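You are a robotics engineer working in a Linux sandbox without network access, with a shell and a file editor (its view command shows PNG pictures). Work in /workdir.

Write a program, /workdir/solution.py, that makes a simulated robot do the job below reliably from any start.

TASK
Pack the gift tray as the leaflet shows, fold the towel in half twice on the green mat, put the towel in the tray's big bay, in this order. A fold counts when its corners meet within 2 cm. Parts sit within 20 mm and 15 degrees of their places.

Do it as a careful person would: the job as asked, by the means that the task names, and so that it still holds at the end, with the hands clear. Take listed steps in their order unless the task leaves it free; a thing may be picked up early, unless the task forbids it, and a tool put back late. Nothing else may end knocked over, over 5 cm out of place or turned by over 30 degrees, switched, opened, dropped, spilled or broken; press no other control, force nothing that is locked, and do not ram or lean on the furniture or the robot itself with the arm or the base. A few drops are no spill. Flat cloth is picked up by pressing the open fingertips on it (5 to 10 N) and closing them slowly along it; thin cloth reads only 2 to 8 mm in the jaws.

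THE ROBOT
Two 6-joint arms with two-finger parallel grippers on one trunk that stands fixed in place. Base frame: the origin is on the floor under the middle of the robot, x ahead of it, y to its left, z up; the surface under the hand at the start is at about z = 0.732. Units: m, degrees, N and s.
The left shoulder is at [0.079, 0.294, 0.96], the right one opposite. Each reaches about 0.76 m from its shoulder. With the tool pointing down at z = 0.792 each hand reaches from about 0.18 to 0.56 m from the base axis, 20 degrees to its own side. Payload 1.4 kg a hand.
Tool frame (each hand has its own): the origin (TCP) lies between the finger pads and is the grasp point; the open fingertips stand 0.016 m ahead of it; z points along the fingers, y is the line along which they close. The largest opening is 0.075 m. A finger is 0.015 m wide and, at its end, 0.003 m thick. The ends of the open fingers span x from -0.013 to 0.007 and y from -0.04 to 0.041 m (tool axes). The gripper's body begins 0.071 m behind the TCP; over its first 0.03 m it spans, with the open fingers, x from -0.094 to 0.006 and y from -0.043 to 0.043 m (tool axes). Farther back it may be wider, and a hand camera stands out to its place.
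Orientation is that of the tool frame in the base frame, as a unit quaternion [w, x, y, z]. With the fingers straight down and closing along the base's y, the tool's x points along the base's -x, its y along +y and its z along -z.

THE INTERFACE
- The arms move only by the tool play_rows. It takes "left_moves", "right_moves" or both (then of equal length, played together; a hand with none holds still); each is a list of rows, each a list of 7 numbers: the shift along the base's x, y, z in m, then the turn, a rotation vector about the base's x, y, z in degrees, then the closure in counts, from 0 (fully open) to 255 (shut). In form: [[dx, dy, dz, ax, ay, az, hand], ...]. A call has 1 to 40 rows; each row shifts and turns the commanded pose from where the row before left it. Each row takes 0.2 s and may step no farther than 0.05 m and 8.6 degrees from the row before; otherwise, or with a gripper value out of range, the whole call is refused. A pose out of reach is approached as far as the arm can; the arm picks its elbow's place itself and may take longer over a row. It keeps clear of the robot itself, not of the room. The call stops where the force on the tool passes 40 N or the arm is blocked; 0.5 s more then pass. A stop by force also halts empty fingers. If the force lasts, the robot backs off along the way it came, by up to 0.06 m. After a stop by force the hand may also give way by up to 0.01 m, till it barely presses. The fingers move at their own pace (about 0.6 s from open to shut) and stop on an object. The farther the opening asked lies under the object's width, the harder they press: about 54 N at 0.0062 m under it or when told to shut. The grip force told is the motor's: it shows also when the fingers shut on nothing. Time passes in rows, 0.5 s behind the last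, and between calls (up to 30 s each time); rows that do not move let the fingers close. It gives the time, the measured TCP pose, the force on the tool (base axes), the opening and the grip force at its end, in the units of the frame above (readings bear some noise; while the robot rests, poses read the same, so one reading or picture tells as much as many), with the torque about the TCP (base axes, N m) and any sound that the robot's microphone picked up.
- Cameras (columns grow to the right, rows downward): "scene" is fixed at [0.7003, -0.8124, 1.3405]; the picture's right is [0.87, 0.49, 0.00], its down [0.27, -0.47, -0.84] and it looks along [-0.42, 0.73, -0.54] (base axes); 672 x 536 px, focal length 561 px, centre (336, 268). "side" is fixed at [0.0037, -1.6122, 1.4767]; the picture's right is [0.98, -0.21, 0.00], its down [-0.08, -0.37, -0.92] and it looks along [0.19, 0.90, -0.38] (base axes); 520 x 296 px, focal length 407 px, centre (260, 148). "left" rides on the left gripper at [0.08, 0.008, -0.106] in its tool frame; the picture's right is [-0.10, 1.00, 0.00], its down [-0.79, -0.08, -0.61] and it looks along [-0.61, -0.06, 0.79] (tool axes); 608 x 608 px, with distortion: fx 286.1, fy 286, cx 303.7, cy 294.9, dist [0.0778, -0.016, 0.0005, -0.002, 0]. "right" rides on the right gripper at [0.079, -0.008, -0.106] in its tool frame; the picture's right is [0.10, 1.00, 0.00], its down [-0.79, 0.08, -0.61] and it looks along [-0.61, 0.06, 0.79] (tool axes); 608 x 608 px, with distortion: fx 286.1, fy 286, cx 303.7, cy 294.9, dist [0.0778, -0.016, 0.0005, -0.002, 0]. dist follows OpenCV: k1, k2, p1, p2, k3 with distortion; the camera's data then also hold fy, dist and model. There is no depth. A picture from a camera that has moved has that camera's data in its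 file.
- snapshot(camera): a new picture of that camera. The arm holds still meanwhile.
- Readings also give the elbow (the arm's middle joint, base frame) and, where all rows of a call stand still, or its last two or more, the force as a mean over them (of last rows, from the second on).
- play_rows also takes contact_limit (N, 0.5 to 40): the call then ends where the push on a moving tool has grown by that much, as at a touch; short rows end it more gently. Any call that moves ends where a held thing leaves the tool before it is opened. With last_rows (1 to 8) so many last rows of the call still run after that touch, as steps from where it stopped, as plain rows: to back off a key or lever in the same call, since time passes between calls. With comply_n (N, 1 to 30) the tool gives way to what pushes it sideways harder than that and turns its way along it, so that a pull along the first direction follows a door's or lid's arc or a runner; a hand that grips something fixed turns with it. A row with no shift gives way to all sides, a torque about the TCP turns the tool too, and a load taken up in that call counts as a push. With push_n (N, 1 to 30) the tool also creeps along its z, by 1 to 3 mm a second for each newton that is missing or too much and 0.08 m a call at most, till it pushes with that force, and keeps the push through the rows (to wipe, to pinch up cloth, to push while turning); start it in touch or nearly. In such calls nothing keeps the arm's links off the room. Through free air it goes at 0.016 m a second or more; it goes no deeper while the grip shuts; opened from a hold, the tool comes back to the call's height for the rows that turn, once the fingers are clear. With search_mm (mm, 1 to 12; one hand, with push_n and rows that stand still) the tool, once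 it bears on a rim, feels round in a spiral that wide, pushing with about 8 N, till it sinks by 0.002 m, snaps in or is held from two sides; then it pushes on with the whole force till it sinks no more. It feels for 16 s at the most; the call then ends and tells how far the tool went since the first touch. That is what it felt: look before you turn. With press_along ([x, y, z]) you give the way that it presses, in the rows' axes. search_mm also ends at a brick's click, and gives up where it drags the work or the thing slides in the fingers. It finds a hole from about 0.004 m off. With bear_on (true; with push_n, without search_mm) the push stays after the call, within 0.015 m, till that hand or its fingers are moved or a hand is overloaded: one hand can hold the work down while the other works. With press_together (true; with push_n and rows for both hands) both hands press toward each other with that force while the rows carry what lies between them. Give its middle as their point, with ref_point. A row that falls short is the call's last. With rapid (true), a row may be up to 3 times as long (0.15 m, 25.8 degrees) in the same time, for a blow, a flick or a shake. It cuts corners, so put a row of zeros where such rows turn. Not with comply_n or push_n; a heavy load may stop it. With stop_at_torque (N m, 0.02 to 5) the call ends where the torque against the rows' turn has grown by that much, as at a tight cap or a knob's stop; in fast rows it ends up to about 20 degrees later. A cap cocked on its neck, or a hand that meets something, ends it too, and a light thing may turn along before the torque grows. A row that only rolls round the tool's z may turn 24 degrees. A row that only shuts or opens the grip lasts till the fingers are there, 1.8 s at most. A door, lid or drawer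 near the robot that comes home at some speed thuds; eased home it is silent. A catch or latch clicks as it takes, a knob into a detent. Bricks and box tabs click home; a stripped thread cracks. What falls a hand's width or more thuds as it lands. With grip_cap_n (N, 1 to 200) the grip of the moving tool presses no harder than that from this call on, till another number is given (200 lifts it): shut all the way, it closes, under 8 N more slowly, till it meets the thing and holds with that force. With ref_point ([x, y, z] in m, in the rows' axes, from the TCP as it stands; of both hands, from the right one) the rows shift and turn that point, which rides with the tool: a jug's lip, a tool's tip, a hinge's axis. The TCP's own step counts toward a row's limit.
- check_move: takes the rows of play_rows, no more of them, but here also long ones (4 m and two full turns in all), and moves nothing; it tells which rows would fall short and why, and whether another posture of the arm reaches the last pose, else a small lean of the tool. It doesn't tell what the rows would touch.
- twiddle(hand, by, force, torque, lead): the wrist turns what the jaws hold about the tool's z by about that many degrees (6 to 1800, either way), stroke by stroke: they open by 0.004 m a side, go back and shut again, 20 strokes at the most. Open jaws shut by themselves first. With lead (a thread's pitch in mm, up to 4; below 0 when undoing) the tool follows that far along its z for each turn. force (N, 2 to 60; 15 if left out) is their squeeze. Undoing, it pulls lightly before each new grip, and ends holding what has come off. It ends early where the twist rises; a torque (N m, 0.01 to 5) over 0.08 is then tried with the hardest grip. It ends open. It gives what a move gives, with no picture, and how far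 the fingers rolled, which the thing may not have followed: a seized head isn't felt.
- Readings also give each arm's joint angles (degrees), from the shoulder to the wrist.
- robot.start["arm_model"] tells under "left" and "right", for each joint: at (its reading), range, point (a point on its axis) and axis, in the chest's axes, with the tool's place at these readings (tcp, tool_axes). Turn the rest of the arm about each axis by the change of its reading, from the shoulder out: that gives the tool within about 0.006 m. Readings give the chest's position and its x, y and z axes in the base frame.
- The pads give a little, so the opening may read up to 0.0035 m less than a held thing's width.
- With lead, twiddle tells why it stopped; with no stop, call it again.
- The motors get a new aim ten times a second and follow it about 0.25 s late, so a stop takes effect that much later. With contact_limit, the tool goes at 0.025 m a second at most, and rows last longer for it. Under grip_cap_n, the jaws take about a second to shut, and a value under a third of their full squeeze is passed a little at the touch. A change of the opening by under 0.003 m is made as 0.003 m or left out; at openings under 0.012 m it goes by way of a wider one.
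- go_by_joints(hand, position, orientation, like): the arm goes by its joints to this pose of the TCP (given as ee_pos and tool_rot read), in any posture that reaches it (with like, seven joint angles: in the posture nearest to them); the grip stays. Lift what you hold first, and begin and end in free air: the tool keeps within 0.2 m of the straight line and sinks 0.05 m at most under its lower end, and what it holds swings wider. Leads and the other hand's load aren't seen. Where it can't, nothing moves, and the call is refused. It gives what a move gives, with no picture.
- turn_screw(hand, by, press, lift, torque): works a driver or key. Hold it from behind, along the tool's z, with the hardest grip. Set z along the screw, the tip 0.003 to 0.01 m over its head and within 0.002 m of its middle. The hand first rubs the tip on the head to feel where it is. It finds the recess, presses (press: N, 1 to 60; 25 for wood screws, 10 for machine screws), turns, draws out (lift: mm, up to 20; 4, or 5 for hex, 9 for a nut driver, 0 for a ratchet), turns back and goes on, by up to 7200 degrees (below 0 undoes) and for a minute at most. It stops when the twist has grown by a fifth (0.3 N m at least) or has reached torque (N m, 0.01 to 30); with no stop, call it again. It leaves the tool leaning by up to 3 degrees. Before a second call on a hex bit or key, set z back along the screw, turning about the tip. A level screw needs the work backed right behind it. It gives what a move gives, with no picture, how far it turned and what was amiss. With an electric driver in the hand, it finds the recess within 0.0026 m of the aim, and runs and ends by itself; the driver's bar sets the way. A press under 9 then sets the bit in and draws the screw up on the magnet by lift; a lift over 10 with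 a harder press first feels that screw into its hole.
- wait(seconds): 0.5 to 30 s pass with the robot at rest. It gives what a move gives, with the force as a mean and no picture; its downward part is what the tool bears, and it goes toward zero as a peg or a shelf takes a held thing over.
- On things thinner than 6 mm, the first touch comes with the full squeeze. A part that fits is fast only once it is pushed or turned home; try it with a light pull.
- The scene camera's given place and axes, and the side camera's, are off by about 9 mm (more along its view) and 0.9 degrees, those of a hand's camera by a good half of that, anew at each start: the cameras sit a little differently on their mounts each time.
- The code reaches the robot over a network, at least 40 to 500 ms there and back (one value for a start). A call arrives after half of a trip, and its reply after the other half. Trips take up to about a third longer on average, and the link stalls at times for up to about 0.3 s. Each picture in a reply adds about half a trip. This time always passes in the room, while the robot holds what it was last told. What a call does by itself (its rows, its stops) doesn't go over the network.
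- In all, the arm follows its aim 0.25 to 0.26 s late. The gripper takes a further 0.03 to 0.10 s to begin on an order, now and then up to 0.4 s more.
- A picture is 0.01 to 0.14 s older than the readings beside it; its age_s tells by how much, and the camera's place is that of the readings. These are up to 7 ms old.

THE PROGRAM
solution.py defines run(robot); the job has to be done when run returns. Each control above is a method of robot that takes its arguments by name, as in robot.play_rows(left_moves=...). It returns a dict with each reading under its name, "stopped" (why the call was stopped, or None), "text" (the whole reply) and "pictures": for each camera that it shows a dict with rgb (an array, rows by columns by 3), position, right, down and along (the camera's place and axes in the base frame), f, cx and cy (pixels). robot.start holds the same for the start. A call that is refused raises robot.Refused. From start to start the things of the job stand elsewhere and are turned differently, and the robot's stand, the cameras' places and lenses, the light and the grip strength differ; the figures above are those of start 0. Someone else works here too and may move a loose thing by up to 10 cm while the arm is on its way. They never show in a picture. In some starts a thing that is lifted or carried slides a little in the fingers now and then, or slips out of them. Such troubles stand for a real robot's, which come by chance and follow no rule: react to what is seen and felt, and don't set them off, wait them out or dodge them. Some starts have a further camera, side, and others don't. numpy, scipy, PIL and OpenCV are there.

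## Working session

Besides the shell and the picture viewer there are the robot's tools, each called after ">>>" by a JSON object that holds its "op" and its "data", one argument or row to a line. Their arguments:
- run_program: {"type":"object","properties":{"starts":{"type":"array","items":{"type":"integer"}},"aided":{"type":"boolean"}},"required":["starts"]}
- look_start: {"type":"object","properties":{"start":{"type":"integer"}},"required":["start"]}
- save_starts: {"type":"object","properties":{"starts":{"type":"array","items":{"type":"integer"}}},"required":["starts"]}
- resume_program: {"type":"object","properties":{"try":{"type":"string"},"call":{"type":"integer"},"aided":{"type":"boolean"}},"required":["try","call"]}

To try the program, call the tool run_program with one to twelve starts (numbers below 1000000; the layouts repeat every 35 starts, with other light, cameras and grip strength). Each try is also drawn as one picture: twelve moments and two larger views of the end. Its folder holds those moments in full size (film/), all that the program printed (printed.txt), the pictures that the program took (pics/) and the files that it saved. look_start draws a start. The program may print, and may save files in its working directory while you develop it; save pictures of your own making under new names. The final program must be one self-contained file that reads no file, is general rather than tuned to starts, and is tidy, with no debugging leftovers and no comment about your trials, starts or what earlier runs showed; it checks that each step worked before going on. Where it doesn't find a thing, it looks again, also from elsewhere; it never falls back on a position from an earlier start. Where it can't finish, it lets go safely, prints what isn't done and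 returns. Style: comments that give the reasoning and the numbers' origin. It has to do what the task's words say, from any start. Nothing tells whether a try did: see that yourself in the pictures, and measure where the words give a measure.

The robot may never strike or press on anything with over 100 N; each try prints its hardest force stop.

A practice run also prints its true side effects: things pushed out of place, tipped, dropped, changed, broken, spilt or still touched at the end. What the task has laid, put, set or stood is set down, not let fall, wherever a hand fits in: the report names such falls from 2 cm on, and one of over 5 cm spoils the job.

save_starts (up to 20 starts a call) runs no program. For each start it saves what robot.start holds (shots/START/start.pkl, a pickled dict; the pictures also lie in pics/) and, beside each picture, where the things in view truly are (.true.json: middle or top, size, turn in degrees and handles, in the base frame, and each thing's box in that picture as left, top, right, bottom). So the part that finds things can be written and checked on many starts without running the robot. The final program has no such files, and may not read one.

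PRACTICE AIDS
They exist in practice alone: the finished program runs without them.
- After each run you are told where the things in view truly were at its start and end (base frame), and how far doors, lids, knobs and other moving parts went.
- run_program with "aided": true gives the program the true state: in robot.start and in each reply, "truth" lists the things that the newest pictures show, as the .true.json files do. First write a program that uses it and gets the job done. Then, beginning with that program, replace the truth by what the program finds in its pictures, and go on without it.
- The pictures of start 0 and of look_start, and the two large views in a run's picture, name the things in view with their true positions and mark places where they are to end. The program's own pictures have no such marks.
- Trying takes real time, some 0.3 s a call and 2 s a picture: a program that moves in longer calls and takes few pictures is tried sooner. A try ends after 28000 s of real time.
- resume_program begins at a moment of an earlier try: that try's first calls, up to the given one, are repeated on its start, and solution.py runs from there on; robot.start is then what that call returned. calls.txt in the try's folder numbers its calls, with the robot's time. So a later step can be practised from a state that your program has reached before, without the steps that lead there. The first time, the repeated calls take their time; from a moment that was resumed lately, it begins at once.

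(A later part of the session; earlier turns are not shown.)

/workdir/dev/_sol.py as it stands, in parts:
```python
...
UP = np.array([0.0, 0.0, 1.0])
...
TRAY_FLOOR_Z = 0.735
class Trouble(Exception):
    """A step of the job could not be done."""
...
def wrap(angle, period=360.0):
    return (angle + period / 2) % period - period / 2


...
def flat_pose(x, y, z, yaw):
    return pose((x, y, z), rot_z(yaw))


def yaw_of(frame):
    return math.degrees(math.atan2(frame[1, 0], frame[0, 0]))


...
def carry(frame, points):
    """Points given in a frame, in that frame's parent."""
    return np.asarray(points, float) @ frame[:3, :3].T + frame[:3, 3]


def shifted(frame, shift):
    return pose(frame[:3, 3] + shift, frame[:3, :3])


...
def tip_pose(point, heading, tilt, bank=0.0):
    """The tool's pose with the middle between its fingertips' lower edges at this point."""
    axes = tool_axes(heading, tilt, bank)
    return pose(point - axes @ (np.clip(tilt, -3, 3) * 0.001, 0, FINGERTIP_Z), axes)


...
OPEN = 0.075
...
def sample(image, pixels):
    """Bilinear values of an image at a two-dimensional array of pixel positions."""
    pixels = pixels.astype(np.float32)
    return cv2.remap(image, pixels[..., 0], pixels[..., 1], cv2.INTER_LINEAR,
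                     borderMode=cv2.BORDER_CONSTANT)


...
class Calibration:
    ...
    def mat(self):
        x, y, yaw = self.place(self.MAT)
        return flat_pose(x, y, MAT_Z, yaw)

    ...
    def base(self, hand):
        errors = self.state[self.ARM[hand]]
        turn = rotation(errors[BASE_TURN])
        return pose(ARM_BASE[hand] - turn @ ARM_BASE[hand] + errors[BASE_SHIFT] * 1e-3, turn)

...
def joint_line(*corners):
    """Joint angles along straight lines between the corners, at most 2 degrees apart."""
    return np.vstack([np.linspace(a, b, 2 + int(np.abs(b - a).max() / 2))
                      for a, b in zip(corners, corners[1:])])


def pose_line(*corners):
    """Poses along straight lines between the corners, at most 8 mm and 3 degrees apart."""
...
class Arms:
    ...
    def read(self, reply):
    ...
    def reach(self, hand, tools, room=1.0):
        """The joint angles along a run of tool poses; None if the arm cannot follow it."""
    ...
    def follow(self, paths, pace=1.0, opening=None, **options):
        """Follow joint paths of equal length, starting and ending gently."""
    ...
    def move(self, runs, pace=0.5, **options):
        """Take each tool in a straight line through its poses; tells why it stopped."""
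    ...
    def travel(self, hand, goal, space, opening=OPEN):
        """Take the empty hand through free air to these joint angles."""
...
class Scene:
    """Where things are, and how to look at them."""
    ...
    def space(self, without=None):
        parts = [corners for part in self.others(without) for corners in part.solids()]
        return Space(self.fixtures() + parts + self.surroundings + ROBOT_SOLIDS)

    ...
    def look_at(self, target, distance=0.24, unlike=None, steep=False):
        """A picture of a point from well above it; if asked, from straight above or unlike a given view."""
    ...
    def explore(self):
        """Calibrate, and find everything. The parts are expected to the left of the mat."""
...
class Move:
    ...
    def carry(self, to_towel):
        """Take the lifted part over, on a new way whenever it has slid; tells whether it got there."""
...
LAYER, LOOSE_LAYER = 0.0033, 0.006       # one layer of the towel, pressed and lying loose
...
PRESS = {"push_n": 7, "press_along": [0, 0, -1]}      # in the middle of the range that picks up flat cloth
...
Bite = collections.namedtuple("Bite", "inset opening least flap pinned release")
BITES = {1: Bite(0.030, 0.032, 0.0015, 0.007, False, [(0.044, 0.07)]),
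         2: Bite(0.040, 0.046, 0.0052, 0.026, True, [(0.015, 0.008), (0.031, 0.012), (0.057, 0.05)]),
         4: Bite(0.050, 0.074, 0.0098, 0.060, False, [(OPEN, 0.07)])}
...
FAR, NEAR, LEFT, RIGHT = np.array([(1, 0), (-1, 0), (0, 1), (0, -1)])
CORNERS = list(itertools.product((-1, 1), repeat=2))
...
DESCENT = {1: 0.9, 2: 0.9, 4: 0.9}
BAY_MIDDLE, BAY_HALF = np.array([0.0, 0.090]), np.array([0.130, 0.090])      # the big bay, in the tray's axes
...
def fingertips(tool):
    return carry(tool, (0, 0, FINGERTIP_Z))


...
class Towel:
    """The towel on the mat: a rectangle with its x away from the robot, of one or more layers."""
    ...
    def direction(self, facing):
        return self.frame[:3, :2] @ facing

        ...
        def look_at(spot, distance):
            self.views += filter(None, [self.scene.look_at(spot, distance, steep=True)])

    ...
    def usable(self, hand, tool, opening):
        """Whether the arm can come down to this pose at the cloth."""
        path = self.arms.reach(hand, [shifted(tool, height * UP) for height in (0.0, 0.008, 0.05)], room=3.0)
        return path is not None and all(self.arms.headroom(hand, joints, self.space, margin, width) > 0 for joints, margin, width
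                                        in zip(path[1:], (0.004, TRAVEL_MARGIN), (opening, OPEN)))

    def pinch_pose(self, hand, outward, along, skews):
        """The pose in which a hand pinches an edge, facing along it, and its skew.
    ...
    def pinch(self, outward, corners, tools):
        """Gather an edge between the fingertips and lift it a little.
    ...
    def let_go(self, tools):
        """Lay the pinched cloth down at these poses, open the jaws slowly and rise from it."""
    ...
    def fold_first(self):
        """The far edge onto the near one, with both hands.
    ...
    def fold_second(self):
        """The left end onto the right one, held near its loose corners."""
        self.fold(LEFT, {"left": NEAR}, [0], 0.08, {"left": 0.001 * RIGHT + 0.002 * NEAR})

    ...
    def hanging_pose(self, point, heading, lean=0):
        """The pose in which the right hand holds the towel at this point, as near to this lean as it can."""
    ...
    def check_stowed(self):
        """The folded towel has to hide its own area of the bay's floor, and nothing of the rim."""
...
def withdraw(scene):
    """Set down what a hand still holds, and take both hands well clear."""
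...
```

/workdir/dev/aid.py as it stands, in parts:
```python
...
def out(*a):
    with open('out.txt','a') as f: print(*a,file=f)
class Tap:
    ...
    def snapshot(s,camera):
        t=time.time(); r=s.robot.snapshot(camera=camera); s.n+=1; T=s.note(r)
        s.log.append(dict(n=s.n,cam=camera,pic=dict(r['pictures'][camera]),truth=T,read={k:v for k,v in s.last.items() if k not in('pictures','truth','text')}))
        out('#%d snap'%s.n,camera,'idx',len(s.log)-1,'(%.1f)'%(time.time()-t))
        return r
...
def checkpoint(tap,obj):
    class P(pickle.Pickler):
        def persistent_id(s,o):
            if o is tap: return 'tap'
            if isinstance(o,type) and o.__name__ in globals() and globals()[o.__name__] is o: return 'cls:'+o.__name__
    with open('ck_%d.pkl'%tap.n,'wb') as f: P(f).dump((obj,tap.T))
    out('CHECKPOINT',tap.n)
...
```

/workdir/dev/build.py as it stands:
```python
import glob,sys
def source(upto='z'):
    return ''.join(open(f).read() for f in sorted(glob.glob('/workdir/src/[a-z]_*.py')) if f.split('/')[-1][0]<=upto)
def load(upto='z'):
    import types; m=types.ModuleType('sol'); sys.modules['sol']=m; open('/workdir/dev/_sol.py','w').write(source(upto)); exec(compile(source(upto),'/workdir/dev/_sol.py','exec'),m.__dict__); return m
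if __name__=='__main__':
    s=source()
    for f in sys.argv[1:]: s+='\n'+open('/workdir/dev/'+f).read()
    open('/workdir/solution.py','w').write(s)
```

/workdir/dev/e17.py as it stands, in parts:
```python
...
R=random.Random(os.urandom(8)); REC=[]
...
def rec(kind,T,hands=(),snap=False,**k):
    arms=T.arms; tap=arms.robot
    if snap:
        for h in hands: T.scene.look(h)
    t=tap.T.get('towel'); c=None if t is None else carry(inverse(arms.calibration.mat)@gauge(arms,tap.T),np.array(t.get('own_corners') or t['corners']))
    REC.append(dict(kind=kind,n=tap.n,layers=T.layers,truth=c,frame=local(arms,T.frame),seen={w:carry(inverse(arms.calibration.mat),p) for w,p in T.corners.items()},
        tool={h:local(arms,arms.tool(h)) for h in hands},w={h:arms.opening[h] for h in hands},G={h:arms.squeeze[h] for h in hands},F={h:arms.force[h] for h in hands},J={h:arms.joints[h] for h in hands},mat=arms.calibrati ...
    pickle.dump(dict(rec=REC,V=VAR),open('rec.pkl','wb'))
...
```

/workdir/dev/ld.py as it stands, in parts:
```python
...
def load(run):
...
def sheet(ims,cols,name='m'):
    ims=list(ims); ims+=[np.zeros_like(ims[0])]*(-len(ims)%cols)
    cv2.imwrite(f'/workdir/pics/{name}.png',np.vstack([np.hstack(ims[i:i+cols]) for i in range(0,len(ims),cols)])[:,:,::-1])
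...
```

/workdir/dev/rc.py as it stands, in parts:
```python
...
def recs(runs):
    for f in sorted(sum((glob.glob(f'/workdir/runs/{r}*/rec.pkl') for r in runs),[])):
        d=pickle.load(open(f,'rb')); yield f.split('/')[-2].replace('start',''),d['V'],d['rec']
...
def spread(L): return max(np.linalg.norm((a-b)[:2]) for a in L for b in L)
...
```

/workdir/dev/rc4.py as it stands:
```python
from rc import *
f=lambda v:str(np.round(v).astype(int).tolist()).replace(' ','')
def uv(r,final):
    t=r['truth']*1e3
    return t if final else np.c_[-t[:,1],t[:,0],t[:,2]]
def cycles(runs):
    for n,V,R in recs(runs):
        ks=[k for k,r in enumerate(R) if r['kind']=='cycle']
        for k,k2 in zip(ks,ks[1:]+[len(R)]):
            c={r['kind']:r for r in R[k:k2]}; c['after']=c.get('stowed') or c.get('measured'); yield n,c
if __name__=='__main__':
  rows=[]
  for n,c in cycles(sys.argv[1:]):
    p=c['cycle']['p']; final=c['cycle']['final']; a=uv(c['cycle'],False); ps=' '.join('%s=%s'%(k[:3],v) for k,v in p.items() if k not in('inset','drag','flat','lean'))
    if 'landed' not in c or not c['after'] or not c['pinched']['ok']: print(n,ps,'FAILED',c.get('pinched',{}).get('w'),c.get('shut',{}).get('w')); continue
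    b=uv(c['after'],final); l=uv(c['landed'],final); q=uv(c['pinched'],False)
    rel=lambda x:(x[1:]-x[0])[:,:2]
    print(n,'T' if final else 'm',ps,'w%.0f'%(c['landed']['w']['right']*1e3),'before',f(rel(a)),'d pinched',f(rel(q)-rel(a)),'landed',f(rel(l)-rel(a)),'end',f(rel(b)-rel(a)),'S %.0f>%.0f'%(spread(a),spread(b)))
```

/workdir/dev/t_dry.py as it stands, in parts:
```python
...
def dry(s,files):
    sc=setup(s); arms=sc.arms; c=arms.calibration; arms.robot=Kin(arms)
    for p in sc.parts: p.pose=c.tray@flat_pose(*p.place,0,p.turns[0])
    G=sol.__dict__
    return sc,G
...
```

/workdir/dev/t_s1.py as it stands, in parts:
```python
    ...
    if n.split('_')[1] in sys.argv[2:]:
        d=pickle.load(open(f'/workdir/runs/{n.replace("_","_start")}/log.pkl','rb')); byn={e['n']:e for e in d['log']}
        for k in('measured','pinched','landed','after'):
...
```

```bash
cd /workdir/dev; cat > e19.py <<'EOF'
# screening of grips for the stow, practised on the mat first
def top_pose(T,heading,opening):
    for tilt in sorted(range(-24,45,4),key=lambda t:abs(t-4)):
        tool=tip_pose(carry(T.frame,(0,0,.001+4*LAYER)),yaw_of(T.frame)+heading,tilt)
        if T.usable('right',tool,opening): return tool
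    raise Trouble('no top pose')
def paddle(T,Q,push,along,start,end):
    arms=T.arms; d=Q[:3,:2]@push; base=carry(Q,np.r_[along,0]); base[2]=TRAY_FLOOR_Z+.005
    h=wrap(math.degrees(math.atan2(d[1],d[0]))+90-30,180)+30
    for tilt in sorted(range(-24,45,4),key=lambda t:abs(t-8)):
        P=[tip_pose(base+s*d+z*UP,h,tilt) for s,z in((start,.07),(start,.01),(start,0),(end,0),(end-.008,0),(end-.008,.07))]
        if arms.reach('right',P,room=3.) is not None: break
    else: return out('!NO PADDLE')
    arms.travel('right',arms.reach('right',P[:1])[0],T.space,.004)
    for p in (P[0],P[1],P[2],P[3],P[3]): arms.move({'right':[p]},pace=.2)
    rec('pushed',T,['right'],snap=True)
    arms.move({'right':P[4:]},pace=.3); T.scene.look_at(carry(arms.calibration.tray,np.r_[BAY_MIDDLE,0]),.28,steep=True); rec('squared',T)
def cycle(T,p,final):
    arms,tray=T.arms,T.arms.calibration.tray; k=p['kind']; PRESS['push_n']=p['N']
    BITES[4]=Bite(p['inset'],p['opening'],.0085,.055,False,[(OPEN,.07)])
    rec('cycle',T,p=p,final=final); out('CYCLE',p,final)
    outward,along={'A':(RIGHT,NEAR),'B':(FAR,RIGHT),'C':(FAR,RIGHT),'D':(NEAR,RIGHT)}[k]; heading=0 if k=='A' else 90
    tool=top_pose(T,heading,p['opening']) if k in'AB' else T.pinch_pose('right',outward,along,[0])[0]
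    Q=tray@flat_pose(0,.09,0,90 if k=='A' else -90) if final else arms.calibration.mat@flat_pose(-.045,-.085,0,0)
    if final: Q=shifted(Q,Q[:3,:2]@(.012*RIGHT+.008*NEAR))
    d=Q[:3,:2]@outward; h=yaw_of(Q)+heading
    if k in'AB':
        way=[(Q[:3,3]+z*UP,0) for z in(.14,.08,.022)]; up=[(T.frame[:3,3]+z*UP,0) for z in(.06,.14)]
    else:
        E=carry(Q,np.r_[outward*(T.half[0]-.055)+along*(T.half[1]-p['inset']),0]); b=10*(1 if k=='C' else -1)
        way=[(E-.06*d+.15*UP,0),(E-.06*d+.10*UP,0),(E+.026*UP,b)]
        G=fingertips(tool)-.008*UP; up=[(G-a*T.direction(outward)+z*UP,0) for a,z in((.02,.06),(.05,.15))]
    over,touching,laid=(T.hanging_pose(x,h,b) for x,b in way); up=[T.hanging_pose(x,yaw_of(T.frame)+heading,b) for x,b in up]
    if T.pinch(outward,{'right':along},{'right':tool}) is None: T.measure(); rec('missed',T); return False
    arms.move({'right':up},pace=.4); rec('hanging',T,['right'],snap=True)
    if hasattr(arms.robot,'snapshot'): arms.robot.snapshot('scene')
    arms.follow({'right':joint_line(arms.joints['right'],arms.reach('right',[over])[0])},pace=.5)
    arms.move({'right':pose_line(over,touching,laid)[1:]},pace=.3)
    T.let_go({'right':laid})
    if final:
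        try: T.check_stowed()
        except Trouble as e: out('!CHECK',e)
        rec('stowed',T); Q=tray@flat_pose(0,.09,0,90 if k=='A' else -90)
        paddle(T,Q,NEAR,.055*RIGHT,-.076,.088-.131-.004)
        paddle(T,Q,RIGHT,.025*NEAR,-.112,.128-.196-.004)
    else:
        T.frame=Q; T.measure()
    return True
def pick(k=None):
    k=k or R.choice('BBBACCD')
    return dict(kind=k,inset=R.choice((.095,.075)) if k in'CD' else .095,opening=.074,N=10 if k in'AB' else 7)
def experiment(tap,arms):
    DESCENT[2]=1.2; sc=Scene(arms); sc.explore(); T=Towel(sc); checkpoint(tap,T)
    T.fold_first(); T.fold_second(); kinds=R.sample('BCD',3)+['A']; kinds=R.choice((kinds[:3],kinds[:2]+['A'],['A']+kinds[:2]))
    for k in kinds:
        try: cycle(T,pick(k),False)
        except Trouble as e:
            out('!TROUBLE',e)
            if 'cannot' not in str(e) and 'no top' not in str(e): raise
    for k in range(3):
        if cycle(T,pick(R.choice('BC')),True): break
    withdraw(sc)
EOF
cat > t_dry3.py <<'EOF'
from t_dry import *
import random
Scene.look=lambda s,h:None; Towel.find_edge=lambda *a:None; Towel.update_corner=lambda *a:None; Towel.left_behind=lambda *a:False; Towel.check_stowed=lambda s:None
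def measure(T):
    T.space=T.scene.space(); T.corners={w:carry(T.frame,np.r_[w*T.half,0]) for w in CORNERS}
Towel.measure=measure
G=sol.__dict__; G.update(R=random.Random(1),rec=lambda *a,**k:0,out=lambda *a:'!' in str(a[0]) and print(*a)); exec(open(sys.argv[1]).read(),G)
for s in map(int,sys.argv[3:]):
  for k in sys.argv[2]:
    sc,_=dry(s,[]); T=Towel(sc); t=time.time(); T.layers=4; T.half=T.half/2; T.frame=T.arms.calibration.mat@flat_pose(-.06,-.105,0,3.5); T.measure()
    try: G['cycle'](T,G['pick'](k),False); G['cycle'](T,G['pick'](k),True); withdraw(sc); print(s,k,'ok',sc.arms.robot.calls,'%.0fs'%(time.time()-t))
    except Trouble as e: print(s,k,e)
EOF
cd ..; python3 dev/build.py aid.py spy.py e12.py e17.py e19.py; cd dev; time python3 t_dry3.py e19.py ABCD 0 3 21 23 12 18
```

```text
0 A ok 57 1s
0 B ok 57 1s
0 C ok 57 1s
0 D ok 57 1s
3 A ok 57 1s
3 B ok 57 1s
3 C ok 57 1s
3 D ok 57 1s
21 A ok 57 1s
!NO PADDLE
21 B ok 49 1s
!NO PADDLE
21 C ok 49 1s
!NO PADDLE
21 D ok 49 1s
23 A ok 57 1s
!NO PADDLE
23 B ok 49 1s
!NO PADDLE
23 C ok 49 1s
!NO PADDLE
23 D ok 49 1s
12 A ok 57 1s
12 B ok 57 1s
12 C ok 57 1s
12 D ok 57 1s
18 A ok 57 1s
18 B ok 57 1s
18 C ok 57 1s
18 D ok 57 1s
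real	0m26.456s
user	0m25.333s
sys	0m0.605s
```

>>> {"op": "run_program", "data": {
  "starts": [105,106,107,108,110,112,116,117,123,124],
  "aided": true
}}

```text
start 105: the program ran to its end; ended at 251 s after 129 calls; force stops 0; side effects: none; picture: runs/038_start105/film.png
truly, at the start (base frame, m): blue left-foot slide middle [0.274, 0.331, 0.761], turned 97.0 degrees; blue right-foot slide middle [0.293, 0.206, 0.761], turned -92.0 degrees; soap bar middle [0.548, 0.342, 0.743], turned 80.0 degrees; nail brush middle [0.415, 0.308, 0.743], turned -90.0 degrees; bubble bath middle [0.653, 0.123, 0.766], turned -3.0 degrees; towel middle [0.345, -0.064, 0.735], its own corners [[0.22, -0.267, 0.735], [0.482, -0.251, 0.736], [0.464, 0.131, 0.735], [0.202, 0.115, 0.735]], 100% lying open; green mat top [0.345, -0.065, 0.732], turned -90.0 degrees; tray's big bay top [0.345, -0.4, 0.735], turned -90.0 degrees; leaflet middle [0.66, -0.153, 0.863], turned -82.0 degrees; gift tray middle [0.345, -0.49, 0.748], turned -90.0 degrees
truly, at the end (base frame, m): blue left-foot slide middle [0.274, 0.331, 0.761], turned 97.0 degrees; blue right-foot slide middle [0.293, 0.206, 0.761], turned -92.0 degrees; soap bar middle [0.548, 0.342, 0.743], turned 80.0 degrees; nail brush middle [0.415, 0.308, 0.743], turned -90.0 degrees; towel middle [0.303, -0.148, 0.756], its own corners [[0.245, -0.181, 0.735], [0.24, -0.192, 0.735], [0.246, -0.221, 0.735], [0.242, -0.208, 0.742]], 18% lying open; green mat top [0.345, -0.065, 0.732], turned -90.0 degrees; tray's big bay top [0.345, -0.4, 0.735], turned -90.0 degrees; gift tray middle [0.345, -0.49, 0.748], turned -90.0 degrees; leaflet middle [0.66, -0.153, 0.863], turned -82.0 degrees
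<run_path>.Trouble: the towel does not lie on the mat as it should

start 106: the program ran to its end; ended at 255 s after 129 calls; force stops 0; side effects: none; picture: runs/038_start106/film.png
truly, at the start (base frame, m): blue left-foot slide middle [0.313, 0.315, 0.761], turned -104.0 degrees; blue right-foot slide middle [0.316, 0.193, 0.761], turned -96.0 degrees; soap bar middle [0.708, 0.071, 0.743], turned -62.0 degrees; nail brush middle [0.464, 0.221, 0.743], turned 149.0 degrees; bubble bath middle [0.557, 0.224, 0.766], turned -27.0 degrees; towel middle [0.395, -0.064, 0.735], its own corners [[0.27, -0.267, 0.735], [0.532, -0.251, 0.736], [0.514, 0.131, 0.735], [0.252, 0.115, 0.735]], 100% lying open; green mat top [0.395, -0.065, 0.732], turned -90.0 degrees; tray's big bay top [0.395, -0.4, 0.735], turned -90.0 degrees; gift tray middle [0.395, -0.49, 0.748], turned -90.0 degrees; leaflet middle [0.718, -0.291, 0.863], turned -101.0 degrees
truly, at the end (base frame, m): blue left-foot slide middle [0.313, 0.315, 0.761], turned -104.0 degrees; blue right-foot slide middle [0.316, 0.193, 0.761], turned -96.0 degrees; soap bar middle [0.708, 0.071, 0.743], turned -62.0 degrees; nail brush middle [0.464, 0.221, 0.743], turned 149.0 degrees; bubble bath middle [0.557, 0.224, 0.766], turned -27.0 degrees; towel middle [0.352, -0.139, 0.757], its own corners [[0.287, -0.161, 0.735], [0.288, -0.172, 0.738], [0.3, -0.195, 0.735], [0.295, -0.197, 0.74]], 17% lying open; green mat top [0.395, -0.065, 0.732], turned -90.0 degrees; tray's big bay top [0.395, -0.4, 0.735], turned -90.0 degrees; gift tray middle [0.395, -0.49, 0.748], turned -90.0 degrees; leaflet middle [0.718, -0.291, 0.863], turned -101.0 degrees
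<run_path>.Trouble: the towel does not lie on the mat as it should

start 107: the program ran to its end; ended at 388 s after 182 calls; force stops 0; side effects: none; picture: runs/038_start107/film.png
truly, at the start (base frame, m): blue left-foot slide middle [0.411, 0.398, 0.761], turned -91.0 degrees; blue right-foot slide middle [0.313, 0.289, 0.761], turned 97.0 degrees; soap bar middle [0.608, 0.268, 0.743], turned -153.0 degrees; nail brush middle [0.447, 0.243, 0.743], turned -88.0 degrees; bubble bath middle [0.596, 0.179, 0.766], turned -93.0 degrees; towel middle [0.395, -0.014, 0.735], its own corners [[0.27, -0.217, 0.735], [0.532, -0.201, 0.736], [0.514, 0.181, 0.735], [0.252, 0.165, 0.735]], 100% lying open; green mat top [0.395, -0.015, 0.732], turned -90.0 degrees; tray's big bay top [0.395, -0.35, 0.735], turned -90.0 degrees
truly, at the end (base frame, m): blue left-foot slide middle [0.411, 0.398, 0.761], turned -91.0 degrees; blue right-foot slide middle [0.313, 0.289, 0.761], turned 97.0 degrees; soap bar middle [0.608, 0.268, 0.743], turned -153.0 degrees; nail brush middle [0.447, 0.243, 0.743], turned -88.0 degrees; bubble bath middle [0.596, 0.179, 0.766], turned -93.0 degrees; towel middle [0.357, -0.084, 0.755], its own corners [[0.351, -0.173, 0.736], [0.338, -0.088, 0.74], [0.284, -0.089, 0.735], [0.281, -0.132, 0.735]], 20% lying open; green mat top [0.395, -0.015, 0.732], turned -90.0 degrees; tray's big bay top [0.395, -0.35, 0.735], turned -90.0 degrees; gift tray middle [0.395, -0.44, 0.748], turned -90.0 degrees; leaflet middle [0.675, -0.299, 0.863], turned -91.0 degrees
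<run_path>.Trouble: the towel does not lie on the mat as it should

start 108: the program ran to its end; ended at 276 s after 133 calls; force stops 0; side effects: none; picture: runs/038_start108/film.png
truly, at the start (base frame, m): blue left-foot slide middle [0.287, 0.516, 0.761], turned 84.0 degrees; blue right-foot slide middle [0.262, 0.394, 0.761], turned -97.0 degrees; soap bar middle [0.451, 0.461, 0.743], turned -72.0 degrees; nail brush middle [0.482, 0.544, 0.743], turned 82.0 degrees; bubble bath middle [0.586, 0.332, 0.766], turned 44.0 degrees; towel middle [0.345, 0.136, 0.735], its own corners [[0.22, -0.067, 0.735], [0.482, -0.051, 0.736], [0.464, 0.331, 0.735], [0.202, 0.315, 0.735]], 100% lying open; green mat top [0.345, 0.135, 0.732], turned -90.0 degrees; tray's big bay top [0.345, -0.2, 0.735], turned -90.0 degrees; gift tray middle [0.345, -0.29, 0.748], turned -90.0 degrees; leaflet middle [0.669, 0.038, 0.863], turned -99.0 degrees
truly, at the end (base frame, m): blue left-foot slide middle [0.358, 0.57, 0.761], turned 80.0 degrees; blue right-foot slide middle [0.262, 0.394, 0.761], turned -97.0 degrees; soap bar middle [0.451, 0.461, 0.743], turned -72.0 degrees; nail brush middle [0.482, 0.544, 0.743], turned 82.0 degrees; bubble bath middle [0.586, 0.332, 0.766], turned 44.0 degrees; towel middle [0.305, 0.052, 0.752], its own corners [[0.264, -0.035, 0.735], [0.256, -0.042, 0.74], [0.256, -0.042, 0.747], [0.257, -0.039, 0.753]], 22% lying open; green mat top [0.345, 0.135, 0.732], turned -90.0 degrees; tray's big bay top [0.345, -0.2, 0.735], turned -90.0 degrees; gift tray middle [0.345, -0.29, 0.748], turned -90.0 degrees; small grey right-foot slide middle [0.405, -0.567, 0.761], turned 93.0 degrees; leaflet middle [0.669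, 0.038, 0.863], turned -99.0 degrees; yellow tie head middle [0.289, -0.701, 0.737], turned -101.0 degrees; small yellow left-foot slide middle [0.402, -0.756, 0.762], turned 90.0 degrees
<run_path>.Trouble: the towel does not lie on the mat as it should

start 110: the program ran to its end; ended at 400 s after 195 calls; force stops 0; side effects: none; picture: runs/038_start110/film.png
truly, at the start (base frame, m): blue left-foot slide middle [0.434, 0.485, 0.761], turned 65.0 degrees; blue right-foot slide middle [0.355, 0.348, 0.761], turned -92.0 degrees; soap bar middle [0.64, 0.414, 0.743], turned 170.0 degrees; nail brush middle [0.671, 0.498, 0.743], turned 59.0 degrees; bubble bath middle [0.566, 0.337, 0.766], turned -60.0 degrees; towel middle [0.445, 0.086, 0.735], its own corners [[0.32, -0.117, 0.735], [0.582, -0.101, 0.736], [0.564, 0.281, 0.735], [0.302, 0.265, 0.735]], 100% lying open; green mat top [0.445, 0.085, 0.732], turned -90.0 degrees; tray's big bay top [0.445, -0.25, 0.735], turned -90.0 degrees; gift tray middle [0.445, -0.34, 0.748], turned -90.0 degrees
truly, at the end (base frame, m): blue left-foot slide middle [0.434, 0.485, 0.761], turned 65.0 degrees; blue right-foot slide middle [0.355, 0.348, 0.761], turned -92.0 degrees; soap bar middle [0.64, 0.414, 0.743], turned 170.0 degrees; nail brush middle [0.671, 0.498, 0.743], turned 59.0 degrees; bubble bath middle [0.566, 0.337, 0.766], turned -60.0 degrees; towel middle [0.4, 0.003, 0.758], its own corners [[0.365, -0.013, 0.734], [0.356, -0.025, 0.734], [0.355, -0.038, 0.735], [0.347, -0.034, 0.737]], 16% lying open; green mat top [0.445, 0.085, 0.732], turned -90.0 degrees; tray's big bay top [0.445, -0.25, 0.735], turned -90.0 degrees; gift tray middle [0.445, -0.34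, 0.748], turned -90.0 degrees; leaflet middle [0.779, -0.041, 0.863], turned -94.0 degrees
<run_path>.Trouble: the towel does not lie on the mat as it should

start 112: the program ran to its end; ended at 336 s after 157 calls; force stops 0; side effects: none; picture: runs/038_start112/film.png
truly, at the start (base frame, m): blue left-foot slide middle [0.39, 0.355, 0.761], turned 88.0 degrees; blue right-foot slide middle [0.368, 0.239, 0.761], turned -93.0 degrees; soap bar middle [0.673, 0.227, 0.743], turned 135.0 degrees; nail brush middle [0.394, 0.442, 0.743], turned 90.0 degrees; bubble bath middle [0.683, 0.145, 0.766], turned 75.0 degrees; towel middle [0.445, -0.014, 0.735], its own corners [[0.32, -0.217, 0.735], [0.582, -0.2, 0.736], [0.564, 0.181, 0.735], [0.302, 0.165, 0.735]], 100% lying open; green mat top [0.445, -0.015, 0.732], turned -90.0 degrees; tray's big bay top [0.445, -0.35, 0.735], turned -90.0 degrees; gift tray middle [0.445, -0.44, 0.748], turned -90.0 degrees
truly, at the end (base frame, m): blue left-foot slide middle [0.39, 0.355, 0.761], turned 88.0 degrees; blue right-foot slide middle [0.368, 0.239, 0.761], turned -93.0 degrees; soap bar middle [0.673, 0.227, 0.743], turned 135.0 degrees; nail brush middle [0.394, 0.442, 0.743], turned 90.0 degrees; bubble bath middle [0.683, 0.145, 0.766], turned 75.0 degrees; towel middle [0.401, -0.098, 0.754], its own corners [[0.368, -0.182, 0.735], [0.358, -0.178, 0.735], [0.357, -0.199, 0.738], [0.342, -0.172, 0.74]], 22% lying open; green mat top [0.445, -0.015, 0.732], turned -90.0 degrees; tray's big bay top [0.445, -0.35, 0.735], turned -90.0 degrees; gift tray middle [0.445, -0.44, 0.748], turned -90.0 degrees; leaflet middle [0.794, -0.147, 0.863], turned -86.0 degrees
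<run_path>.Trouble: the towel does not lie on the mat as it should

start 116: the program ran to its end; ended at 362 s after 180 calls; force stops 0; side effects: none; picture: runs/038_start116/film.png
truly, at the start (base frame, m): blue left-foot slide middle [0.257, 0.421, 0.761], turned 81.0 degrees; blue right-foot slide middle [0.264, 0.292, 0.761], turned -89.0 degrees; soap bar middle [0.614, 0.186, 0.743], turned -132.0 degrees; nail brush middle [0.473, 0.488, 0.743], turned 85.0 degrees; bubble bath middle [0.472, 0.283, 0.766], turned 113.0 degrees; towel middle [0.345, 0.036, 0.735], its own corners [[0.22, -0.167, 0.735], [0.482, -0.151, 0.736], [0.464, 0.231, 0.735], [0.202, 0.215, 0.735]], 100% lying open; green mat top [0.345, 0.035, 0.732], turned -90.0 degrees; tray's big bay top [0.345, -0.3, 0.735], turned -90.0 degrees; leaflet middle [0.634, -0.143, 0.863], turned -97.0 degrees; gift tray middle [0.345, -0.39, 0.748], turned -90.0 degrees
truly, at the end (base frame, m): blue left-foot slide middle [0.257, 0.421, 0.761], turned 81.0 degrees; blue right-foot slide middle [0.264, 0.293, 0.761], turned -89.0 degrees; soap bar middle [0.614, 0.186, 0.743], turned -132.0 degrees; bubble bath middle [0.472, 0.283, 0.766], turned 113.0 degrees; towel middle [0.313, -0.045, 0.755], its own corners [[0.25, -0.064, 0.735], [0.247, -0.055, 0.739], [0.252, -0.091, 0.735], [0.295, -0.12, 0.736]], 19% lying open; green mat top [0.345, 0.035, 0.732], turned -90.0 degrees; tray's big bay top [0.345, -0.3, 0.735], turned -90.0 degrees; leaflet middle [0.634, -0.143, 0.863], turned -97.0 degrees; gift tray middle [0.345, -0.39, 0.748], turned -90.0 degrees
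<run_path>.Trouble: the towel does not lie on the mat as it should

start 117: the program ran to its end; ended at 250 s after 132 calls; force stops 0; side effects: none; picture: runs/038_start117/film.png
truly, at the start (base frame, m): blue left-foot slide middle [0.348, 0.516, 0.761], turned 93.0 degrees; blue right-foot slide middle [0.324, 0.412, 0.761], turned -93.0 degrees; soap bar middle [0.616, 0.398, 0.743], turned 55.0 degrees; nail brush middle [0.633, 0.548, 0.743], turned -110.0 degrees; bubble bath middle [0.354, 0.597, 0.766], turned 131.0 degrees; towel middle [0.395, 0.136, 0.735], its own corners [[0.27, -0.067, 0.735], [0.532, -0.051, 0.736], [0.514, 0.331, 0.735], [0.252, 0.315, 0.735]], 100% lying open; green mat top [0.395, 0.135, 0.732], turned -90.0 degrees; tray's big bay top [0.395, -0.2, 0.735], turned -90.0 degrees; gift tray middle [0.395, -0.29, 0.748], turned -90.0 degrees
truly, at the end (base frame, m): blue left-foot slide middle [0.348, 0.516, 0.761], turned 93.0 degrees; blue right-foot slide middle [0.324, 0.412, 0.761], turned -93.0 degrees; soap bar middle [0.616, 0.398, 0.743], turned 55.0 degrees; nail brush middle [0.633, 0.548, 0.743], turned -110.0 degrees; bubble bath middle [0.354, 0.597, 0.766], turned 131.0 degrees; towel middle [0.351, 0.061, 0.757], its own corners [[0.296, 0.037, 0.735], [0.297, 0.026, 0.735], [0.298, 0.025, 0.74], [0.296, 0.01, 0.735]], 17% lying open; green mat top [0.395, 0.135, 0.732], turned -90.0 degrees; tray's big bay top [0.395, -0.2, 0.735], turned -90.0 degrees; gift tray middle [0.395, -0.29, 0.748], turned -90.0 degrees; small grey right-foot slide middle [0.455, -0.567, 0.761], turned 93.0 degrees; yellow tie head middle [0.339, -0.701, 0.737], turned -101.0 degrees; leaflet middle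 [0.727, 0.056, 0.863], turned -89.0 degrees; small yellow left-foot slide middle [0.452, -0.756, 0.762], turned 90.0 degrees
<run_path>.Trouble: the towel does not lie on the mat as it should

start 123: the program ran to its end; ended at 485 s after 227 calls; force stops 0; side effects: none; picture: runs/038_start123/film.png
truly, at the start (base frame, m): blue left-foot slide middle [0.394, 0.346, 0.761], turned 86.0 degrees; blue right-foot slide middle [0.356, 0.216, 0.761], turned -96.0 degrees; soap bar middle [0.546, 0.339, 0.743], turned -1.0 degrees; nail brush middle [0.614, 0.243, 0.743], turned -143.0 degrees; bubble bath middle [0.521, 0.237, 0.766], turned -169.0 degrees; towel middle [0.445, -0.064, 0.735], its own corners [[0.32, -0.267, 0.735], [0.582, -0.251, 0.736], [0.564, 0.131, 0.735], [0.302, 0.115, 0.735]], 100% lying open; green mat top [0.445, -0.065, 0.732], turned -90.0 degrees; tray's big bay top [0.445, -0.4, 0.735], turned -90.0 degrees
truly, at the end (base frame, m): blue left-foot slide middle [0.394, 0.346, 0.761], turned 86.0 degrees; blue right-foot slide middle [0.356, 0.216, 0.761], turned -96.0 degrees; soap bar middle [0.546, 0.339, 0.743], turned -1.0 degrees; nail brush middle [0.614, 0.243, 0.743], turned -143.0 degrees; bubble bath middle [0.521, 0.237, 0.766], turned -169.0 degrees; towel middle [0.434, -0.382, 0.753], its own corners [[0.346, -0.362, 0.738], [0.355, -0.323, 0.738], [0.338, -0.325, 0.738], [0.348, -0.318, 0.747]], 25% lying open; green mat top [0.445, -0.065, 0.732], turned -90.0 degrees; tray's big bay top [0.445, -0.4, 0.735], turned -90.0 degrees; gift tray middle [0.445, -0.49, 0.748], turned -90.0 degrees

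start 124: the program ran to its end; ended at 507 s after 224 calls; force stops 0; side effects: none; picture: runs/038_start124/film.png
truly, at the start (base frame, m): blue left-foot slide middle [0.429, 0.401, 0.761], turned 87.0 degrees; blue right-foot slide middle [0.43, 0.294, 0.761], turned -91.0 degrees; soap bar middle [0.607, 0.363, 0.743], turned -97.0 degrees; nail brush middle [0.734, 0.46, 0.743], turned 3.0 degrees; bubble bath middle [0.485, 0.495, 0.766], turned 53.0 degrees; towel middle [0.495, 0.036, 0.735], its own corners [[0.37, -0.167, 0.735], [0.632, -0.151, 0.736], [0.614, 0.231, 0.735], [0.352, 0.215, 0.735]], 100% lying open; green mat top [0.495, 0.035, 0.732], turned -90.0 degrees; tray's big bay top [0.495, -0.3, 0.735], turned -90.0 degrees
truly, at the end (base frame, m): blue left-foot slide middle [0.429, 0.401, 0.761], turned 87.0 degrees; blue right-foot slide middle [0.43, 0.294, 0.761], turned -91.0 degrees; soap bar middle [0.607, 0.363, 0.743], turned -97.0 degrees; nail brush middle [0.734, 0.46, 0.743], turned 3.0 degrees; bubble bath middle [0.485, 0.495, 0.766], turned 53.0 degrees; towel middle [0.472, -0.283, 0.753], its own corners [[0.4, -0.273, 0.738], [0.378, -0.245, 0.739], [0.368, -0.261, 0.738], [0.378, -0.245, 0.752]], 25% lying open; green mat top [0.495, 0.035, 0.732], turned -90.0 degrees; tray's big bay top [0.495, -0.3, 0.735], turned -90.0 degrees; gift tray middle [0.495, -0.39, 0.748], turned -90.0 degrees; small grey right-foot slide middle [0.555, -0.667, 0.761], turned 93.0 degrees
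```

```bash
cd /workdir/dev; cat > rc5.py <<'EOF'
from rc4 import *
ims=[]; want=sys.argv[2:]
for n,V,R in recs(sys.argv[1:2]):
    ks=[k for k,r in enumerate(R) if r['kind']=='cycle']; byn=None
    for j,(k,k2) in enumerate(zip(ks,ks[1:]+[len(R)])):
        c={}
        for r in R[k:k2]: c.setdefault(r['kind'],r)
        p=c['cycle']['p']; final=c['cycle']['final']; a=c['cycle']['truth']*1e3
        last=c.get('stowed') or c.get('measured') or R[k2-1]
        turn=(lambda t:t) if not final else (lambda t:np.c_[t[:,1],-t[:,0],t[:,2]]) if p['kind']=='A' else (lambda t:np.c_[-t[:,1],t[:,0],t[:,2]])
        rel=lambda x:(x[1:]-x[0])[:,:2]; b=turn(last['truth']*1e3)
        print(n,j,'T' if final else 'm',p['kind'],p['inset'],'ok' if c.get('pinched',{}).get('ok') else 'MISS','w%.1f'%(c['pinched']['w']['right']*1e3) if 'pinched' in c else '',last['kind'],'before',f(rel(a)),'change',f(rel(b)-rel(a)),'S %.0f>%.0f'%(spread(a),spread(b)),
              *[('sq',f(rel(turn(r['truth']*1e3))),round(spread(r['truth']*1e3))) for r in R[k:k2] if r['kind']=='squared'])
        if '%s:%d'%(n.split('_')[1],j) in want:
            if byn is None: byn={e['n']:e for e in pickle.load(open(f'/workdir/runs/{n.replace("_","_start")}/log.pkl','rb'))['log']}
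            at=lambda m:byn[max(q for q in byn if q<=m)]['pic']['rgb']
            for kind in('pinched','hanging','landed'):
                ims.append(cv2.resize(at(c[kind]['n'])[:450,80:530],(360,360)) if kind in c else np.zeros((360,360,3),np.uint8))
            ims.append(cv2.resize(at(c['hanging']['n']+1)[60:460,130:530],(360,360)) if 'hanging' in c else np.zeros((360,360,3),np.uint8))
            ims.append(cv2.resize(at(last['n']+(3 if last['kind']=='left' else 0))[:450,80:530],(360,360)))
if ims: sheet(ims,5)
EOF
python3 rc5.py 038; python3 rc.py 2 038
```

```text
038_105 0 m A 0.095 ok w14.8 left before [[-7,-7],[2,-22],[2,-9]] change [[4,-4],[0,-14],[0,-15]] S 22>36
038_106 0 m A 0.095 ok w14.6 left before [[-2,-5],[2,-17],[3,-5]] change [[4,-6],[11,-17],[6,-26]] S 17>36
038_107 0 m B 0.095 ok w13.9 measured before [[0,-4],[-1,-2],[4,-3]] change [[-13,0],[-14,-10],[-20,-7]] S 5>19
038_107 1 m C 0.095 ok w8.6 measured before [[-13,-4],[-15,-12],[-16,-10]] change [[14,-6],[-46,55],[-43,26]] S 19>82
038_107 2 m A 0.095 ok w12.1 left before [[1,-10],[-61,43],[-59,16]] change [[-14,91],[-6,40],[-11,27]] S 82>107
038_108 0 m D 0.075 MISS  cycle before [[-6,-6],[-8,-5],[-2,0]] change [[0,0],[0,0],[0,0]] S 9>9
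038_108 1 m B 0.095 ok w15.7 left before [[-6,-6],[-8,-5],[-2,0]] change [[-2,1],[0,-1],[-5,0]] S 9>10
038_110 0 m B 0.095 ok w13.7 measured before [[-2,-1],[2,-10],[3,-3]] change [[-10,-5],[-10,-11],[-17,-11]] S 10>22
038_110 1 m C 0.075 ok w10.8 measured before [[-12,-6],[-8,-21],[-14,-14]] change [[5,1],[-2,9],[-3,13]] S 22>17
038_110 2 m A 0.095 ok w15.8 left before [[-7,-5],[-10,-12],[-17,-1]] change [[0,-7],[5,-13],[4,-21]] S 17>26
038_112 0 m C 0.075 ok w10.6 measured before [[-3,-1],[2,-14],[2,0]] change [[-10,1],[-12,0],[-29,12]] S 14>31
038_112 1 m B 0.095 ok w16.0 left before [[-13,0],[-10,-14],[-27,12]] change [[3,3],[-3,2],[1,8]] S 31>35
038_116 0 m A 0.095 ok w13.2 left before [[-16,6],[-3,-22],[34,2]] change [[12,2],[6,0],[9,-34]] S 50>62
038_117 0 m A 0.095 ok w13.3 left before [[-4,-5],[-4,0],[-3,-1]] change [[6,-6],[7,-11],[8,-28]] S 6>29
038_123 0 m D 0.095 ok w12.7 measured before [[-3,-2],[2,-17],[4,-4]] change [[-30,4],[-34,4],[-42,6]] S 17>38
038_123 1 m B 0.095 ok w15.2 measured before [[-33,2],[-32,-13],[-38,2]] change [[-9,-1],[-12,-4],[-16,-2]] S 38>54
038_123 2 m A 0.095 ok w13.0 measured before [[-42,1],[-44,-17],[-54,0]] change [[-5,11],[-4,11],[-4,6]] S 54>58
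038_123 3 T B 0.095 ok w16.7 stowed before [[-47,12],[-48,-6],[-58,6]] change [[8,-2],[11,-2],[14,-4]] S 58>44 ('sq', '[[-39,9],[-37,-8],[-44,2]]', 44) ('sq', '[[-39,9],[-37,-8],[-44,2]]', 44)
038_124 0 m B 0.095 ok w12.9 measured before [[-4,-1],[2,-12],[-2,6]] change [[-27,12],[-31,-13],[-37,-17]] S 18>41
038_124 1 m C 0.075 ok w13.4 measured before [[-31,11],[-29,-25],[-39,-11]] change [[-37,-31],[-47,-15],[-54,-10]] S 41>95
038_124 2 m D 0.075 ok w10.2 measured before [[-68,-20],[-76,-40],[-93,-21]] change [[-20,22],[-14,21],[-9,16]] S 95>102
038_124 3 T C 0.075 ok w12.2 stowed before [[-88,2],[-90,-19],[-102,-5]] change [[60,-25],[78,-14],[74,-18]] S 102>36 ('sq', '[[-28,-22],[-12,-32],[-28,-22]]', 36)
038_105 {} tries 1 tilt -4 ltilt -16 lbank -35 bite 37 cy -16 w 6.8 slide 2 slide2 -10 slide3 7 land 26 z 20 flap3 28 flap2 41 f1y -9 y1 -7 y2 -22 y3 -9 dx2 5 dx3 -3 x1 -7 x2 2 x3 2 z3 23 S 22
038_106 {} tries 1 tilt 8 ltilt 8 lbank -35 bite 36 cy -18 w 6.7 slide 5 slide2 -4 slide3 4 land 25 z 19 flap3 26 flap2 38 f1y -13 y1 -5 y2 -17 y3 -5 dx2 3 dx3 0 x1 -2 x2 2 x3 3 z3 22 S 17
038_107 {} tries 1 tilt 9 ltilt 8 lbank -20 bite 37 cy -14 w 6.7 slide 5 slide2 -8 slide3 -1 land 27 z 16 flap3 31 flap2 30 f1y -12 y1 -4 y2 -2 y3 -3 dx2 1 dx3 6 x1 0 x2 -1 x3 4 z3 22 S 5
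038_108 {} tries 1 tilt -4 ltilt 0 lbank 16 bite 36 cy -18 w 6.5 slide 4 slide2 -1 slide3 0 land 25 z 14 flap3 25 flap2 30 f1y -11 y1 -6 y2 -5 y3 0 dx2 2 dx3 2 x1 -6 x2 -8 x3 -2 z3 26 S 9
038_110 {} tries 1 tilt 9 ltilt 8 lbank 0 bite 35 cy -14 w 6.8 slide 2 slide2 -1 slide3 -1 land 26 z 13 flap3 30 flap2 37 f1y -8 y1 -1 y2 -10 y3 -3 dx2 4 dx3 3 x1 -2 x2 2 x3 3 z3 24 S 10
038_112 {} tries 1 tilt 8 ltilt 8 lbank -20 bite 35 cy -14 w 6.6 slide 4 slide2 -3 slide3 3 land 26 z 16 flap3 23 flap2 37 f1y -5 y1 -1 y2 -14 y3 0 dx2 3 dx3 5 x1 -3 x2 2 x3 2 z3 24 S 14
038_116 {} tries 3 tilt -25 ltilt 4 lbank 0 bite 41 cy -16 w 7.0 slide 1 slide2 0 slide3 1 land 31 z 15 flap3 28 flap2 52 f1y -1 y1 6 y2 -22 y3 2 dx2 14 dx3 7 x1 -16 x2 -3 x3 34 z3 26 S 50
038_117 {} tries 1 tilt 4 ltilt 8 lbank 15 bite 39 cy -12 w 6.6 slide 5 slide2 0 slide3 0 land 23 z 13 flap3 24 flap2 23 f1y -12 y1 -5 y2 0 y3 -1 dx2 -1 dx3 -1 x1 -4 x2 -4 x3 -3 z3 24 S 6
038_123 {} tries 1 tilt 8 ltilt 8 lbank -36 bite 34 cy -17 w 6.5 slide 4 slide2 -6 slide3 8 land 26 z 20 flap3 22 flap2 35 f1y -6 y1 -2 y2 -17 y3 -4 dx2 0 dx3 3 x1 -3 x2 2 x3 4 z3 22 S 17
038_124 {} tries 1 tilt 8 ltilt 8 lbank -15 bite 36 cy -15 w 6.1 slide 3 slide2 -2 slide3 1 land 29 z 17 flap3 22 flap2 40 f1y -6 y1 -1 y2 -12 y3 6 dx2 0 dx3 -2 x1 -4 x2 2 x3 -2 z3 25 S 18
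  N 10 tries 1.2±0.6(0.2) tilt 2.1±10.1(-0.2) ltilt 4.6±7.3(-0.2) lbank -12.9±18.8(0.1) bite 36.6±1.8(0.3) cy -15.5±1.8(0.1) w 6.6±0.2(0.7) slide 3.5±1.4(-0.3) slide2 -3.5±3.3(-0.2) slide3 2.2±3.1(-0.4) land 26.3±2.0(0.2) z 16.3±2.3(-0.2) flap3 25.8±3.1(1.0) flap2 36.2±7.3(0.1) f1y -8.3±3.6(-0.2) y1 -2.6±3.6(0.0) y2 -12.1±7.4(0.1) y3 -1.7±3.9(-0.4) dx2 3.1±3.9(0.4) dx3 2.0±3.2(0.3) x1 -4.7±4.2(-0.1) x2 -0.4±3.4(-0.1) x3 4.5±10.1(0.3) z3 23.8±1.5(-0.1) S 17.0±12.2(0.1)
```

```bash
cd /workdir/dev; python3 rc5.py 038 105:0 107:0 108:1 112:0 123:0 >/dev/null; grep -n "PINCH\|LEFT BEHIND\|MEASURED\|pinch_pose\|^F1\|^F2\|landing_pose" ../runs/038_start116/out.txt | cut -c1-250
```

```text
47:MEASURED 1 [ 1. -0.] 2.0 [[-126.7, -200.4], [-143.5, 182.0], [138.1, -185.3], [122.2, 196.4]]
49:pinch_pose right [129.7, -152.6, 3.1] z [-0.11  0.13 -0.98] y [-0.99 -0.05  0.1 ] 0
50:landing_pose right [-120.8, -167.3, 10.9] z [-0.18  0.2  -0.96] y [-0.98 -0.08  0.17] 
51:pinch_pose left [116.1, 163.2, 3.1] z [-0.1  -0.14 -0.98] y [ 0.99  0.03 -0.1 ] 0
52:landing_pose left [-136.5, 149.9, 11.7] z [-0.73 -0.08 -0.68] y [ 0.59 -0.57 -0.57] 
66:PINCH 1 [0.0027, 0.003] {'right': np.float64(32.6), 'left': np.float64(31.4)} corners [[137.8, -185.3], [121.8, 196.4]]
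86:MEASURED 2 [-79.  -5.] 6.1 [[-123.1, -209.0], [-174.5, 156.8], [7.0, -189.2], [-26.2, 195.4]]
89:F1 [-9. -6.] [-50. -13.]
90:pinch_pose left [-136.9, 153.0, 4.5] z [-0.05 -0.15 -0.99] y [-0.12  0.98 -0.14] 0
91:landing_pose left [-83.1, -178.6, 13.8] z [ 0.08 -0.08 -0.99] y [-0.1   0.99 -0.09] 
112:!PINCH FAILED 2 [0.057] None corners [[-174.5, 156.9]]
121:MEASURED 2 [-79.  -5.] 6.0 [[-125.2, -204.2], [-174.6, 163.1], [6.0, -189.4], [-24.8, 191.5]]
123:pinch_pose left [-136.1, 150.8, 4.5] z [-0.05 -0.15 -0.99] y [-0.12  0.98 -0.14] 0
124:landing_pose left [-85.2, -173.9, 13.8] z [ 0.07  0.01 -1.  ] y [-0.11  0.99  0.  ] 
144:!PINCH FAILED 2 [0.057] None corners [[-174.6, 163.1]]
153:MEASURED 2 [-79.  -0.] 4.0 [[-132.5, -198.0], [-170.6, 177.7], [2.4, -185.0], [-21.7, 192.7]]
155:pinch_pose left [-132.2, 164.1, 5.5] z [-0.39 -0.17 -0.9 ] y [-0.13  0.98 -0.13] 0
156:landing_pose left [-91.4, -169.1, 13.8] z [ 0.07  0.01 -1.  ] y [-0.07  1.    0.  ] 
167:PINCH 2 [0.007] {'left': np.float64(36.7)} corners [[-170.6, 177.7]]
186:MEASURED 4 [ -69. -110.] 4.1 [[-120.0, -209.3], [-149.4, -24.4], [21.4, -199.8], [-7.5, -8.7]]
189:F2 [[-16, 6], [-3, -22], [34, 2]] 50
207:PINCH 4 [0.0132] {'right': np.float64(61.1)} corners [[-119.9, -209.3]]
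```

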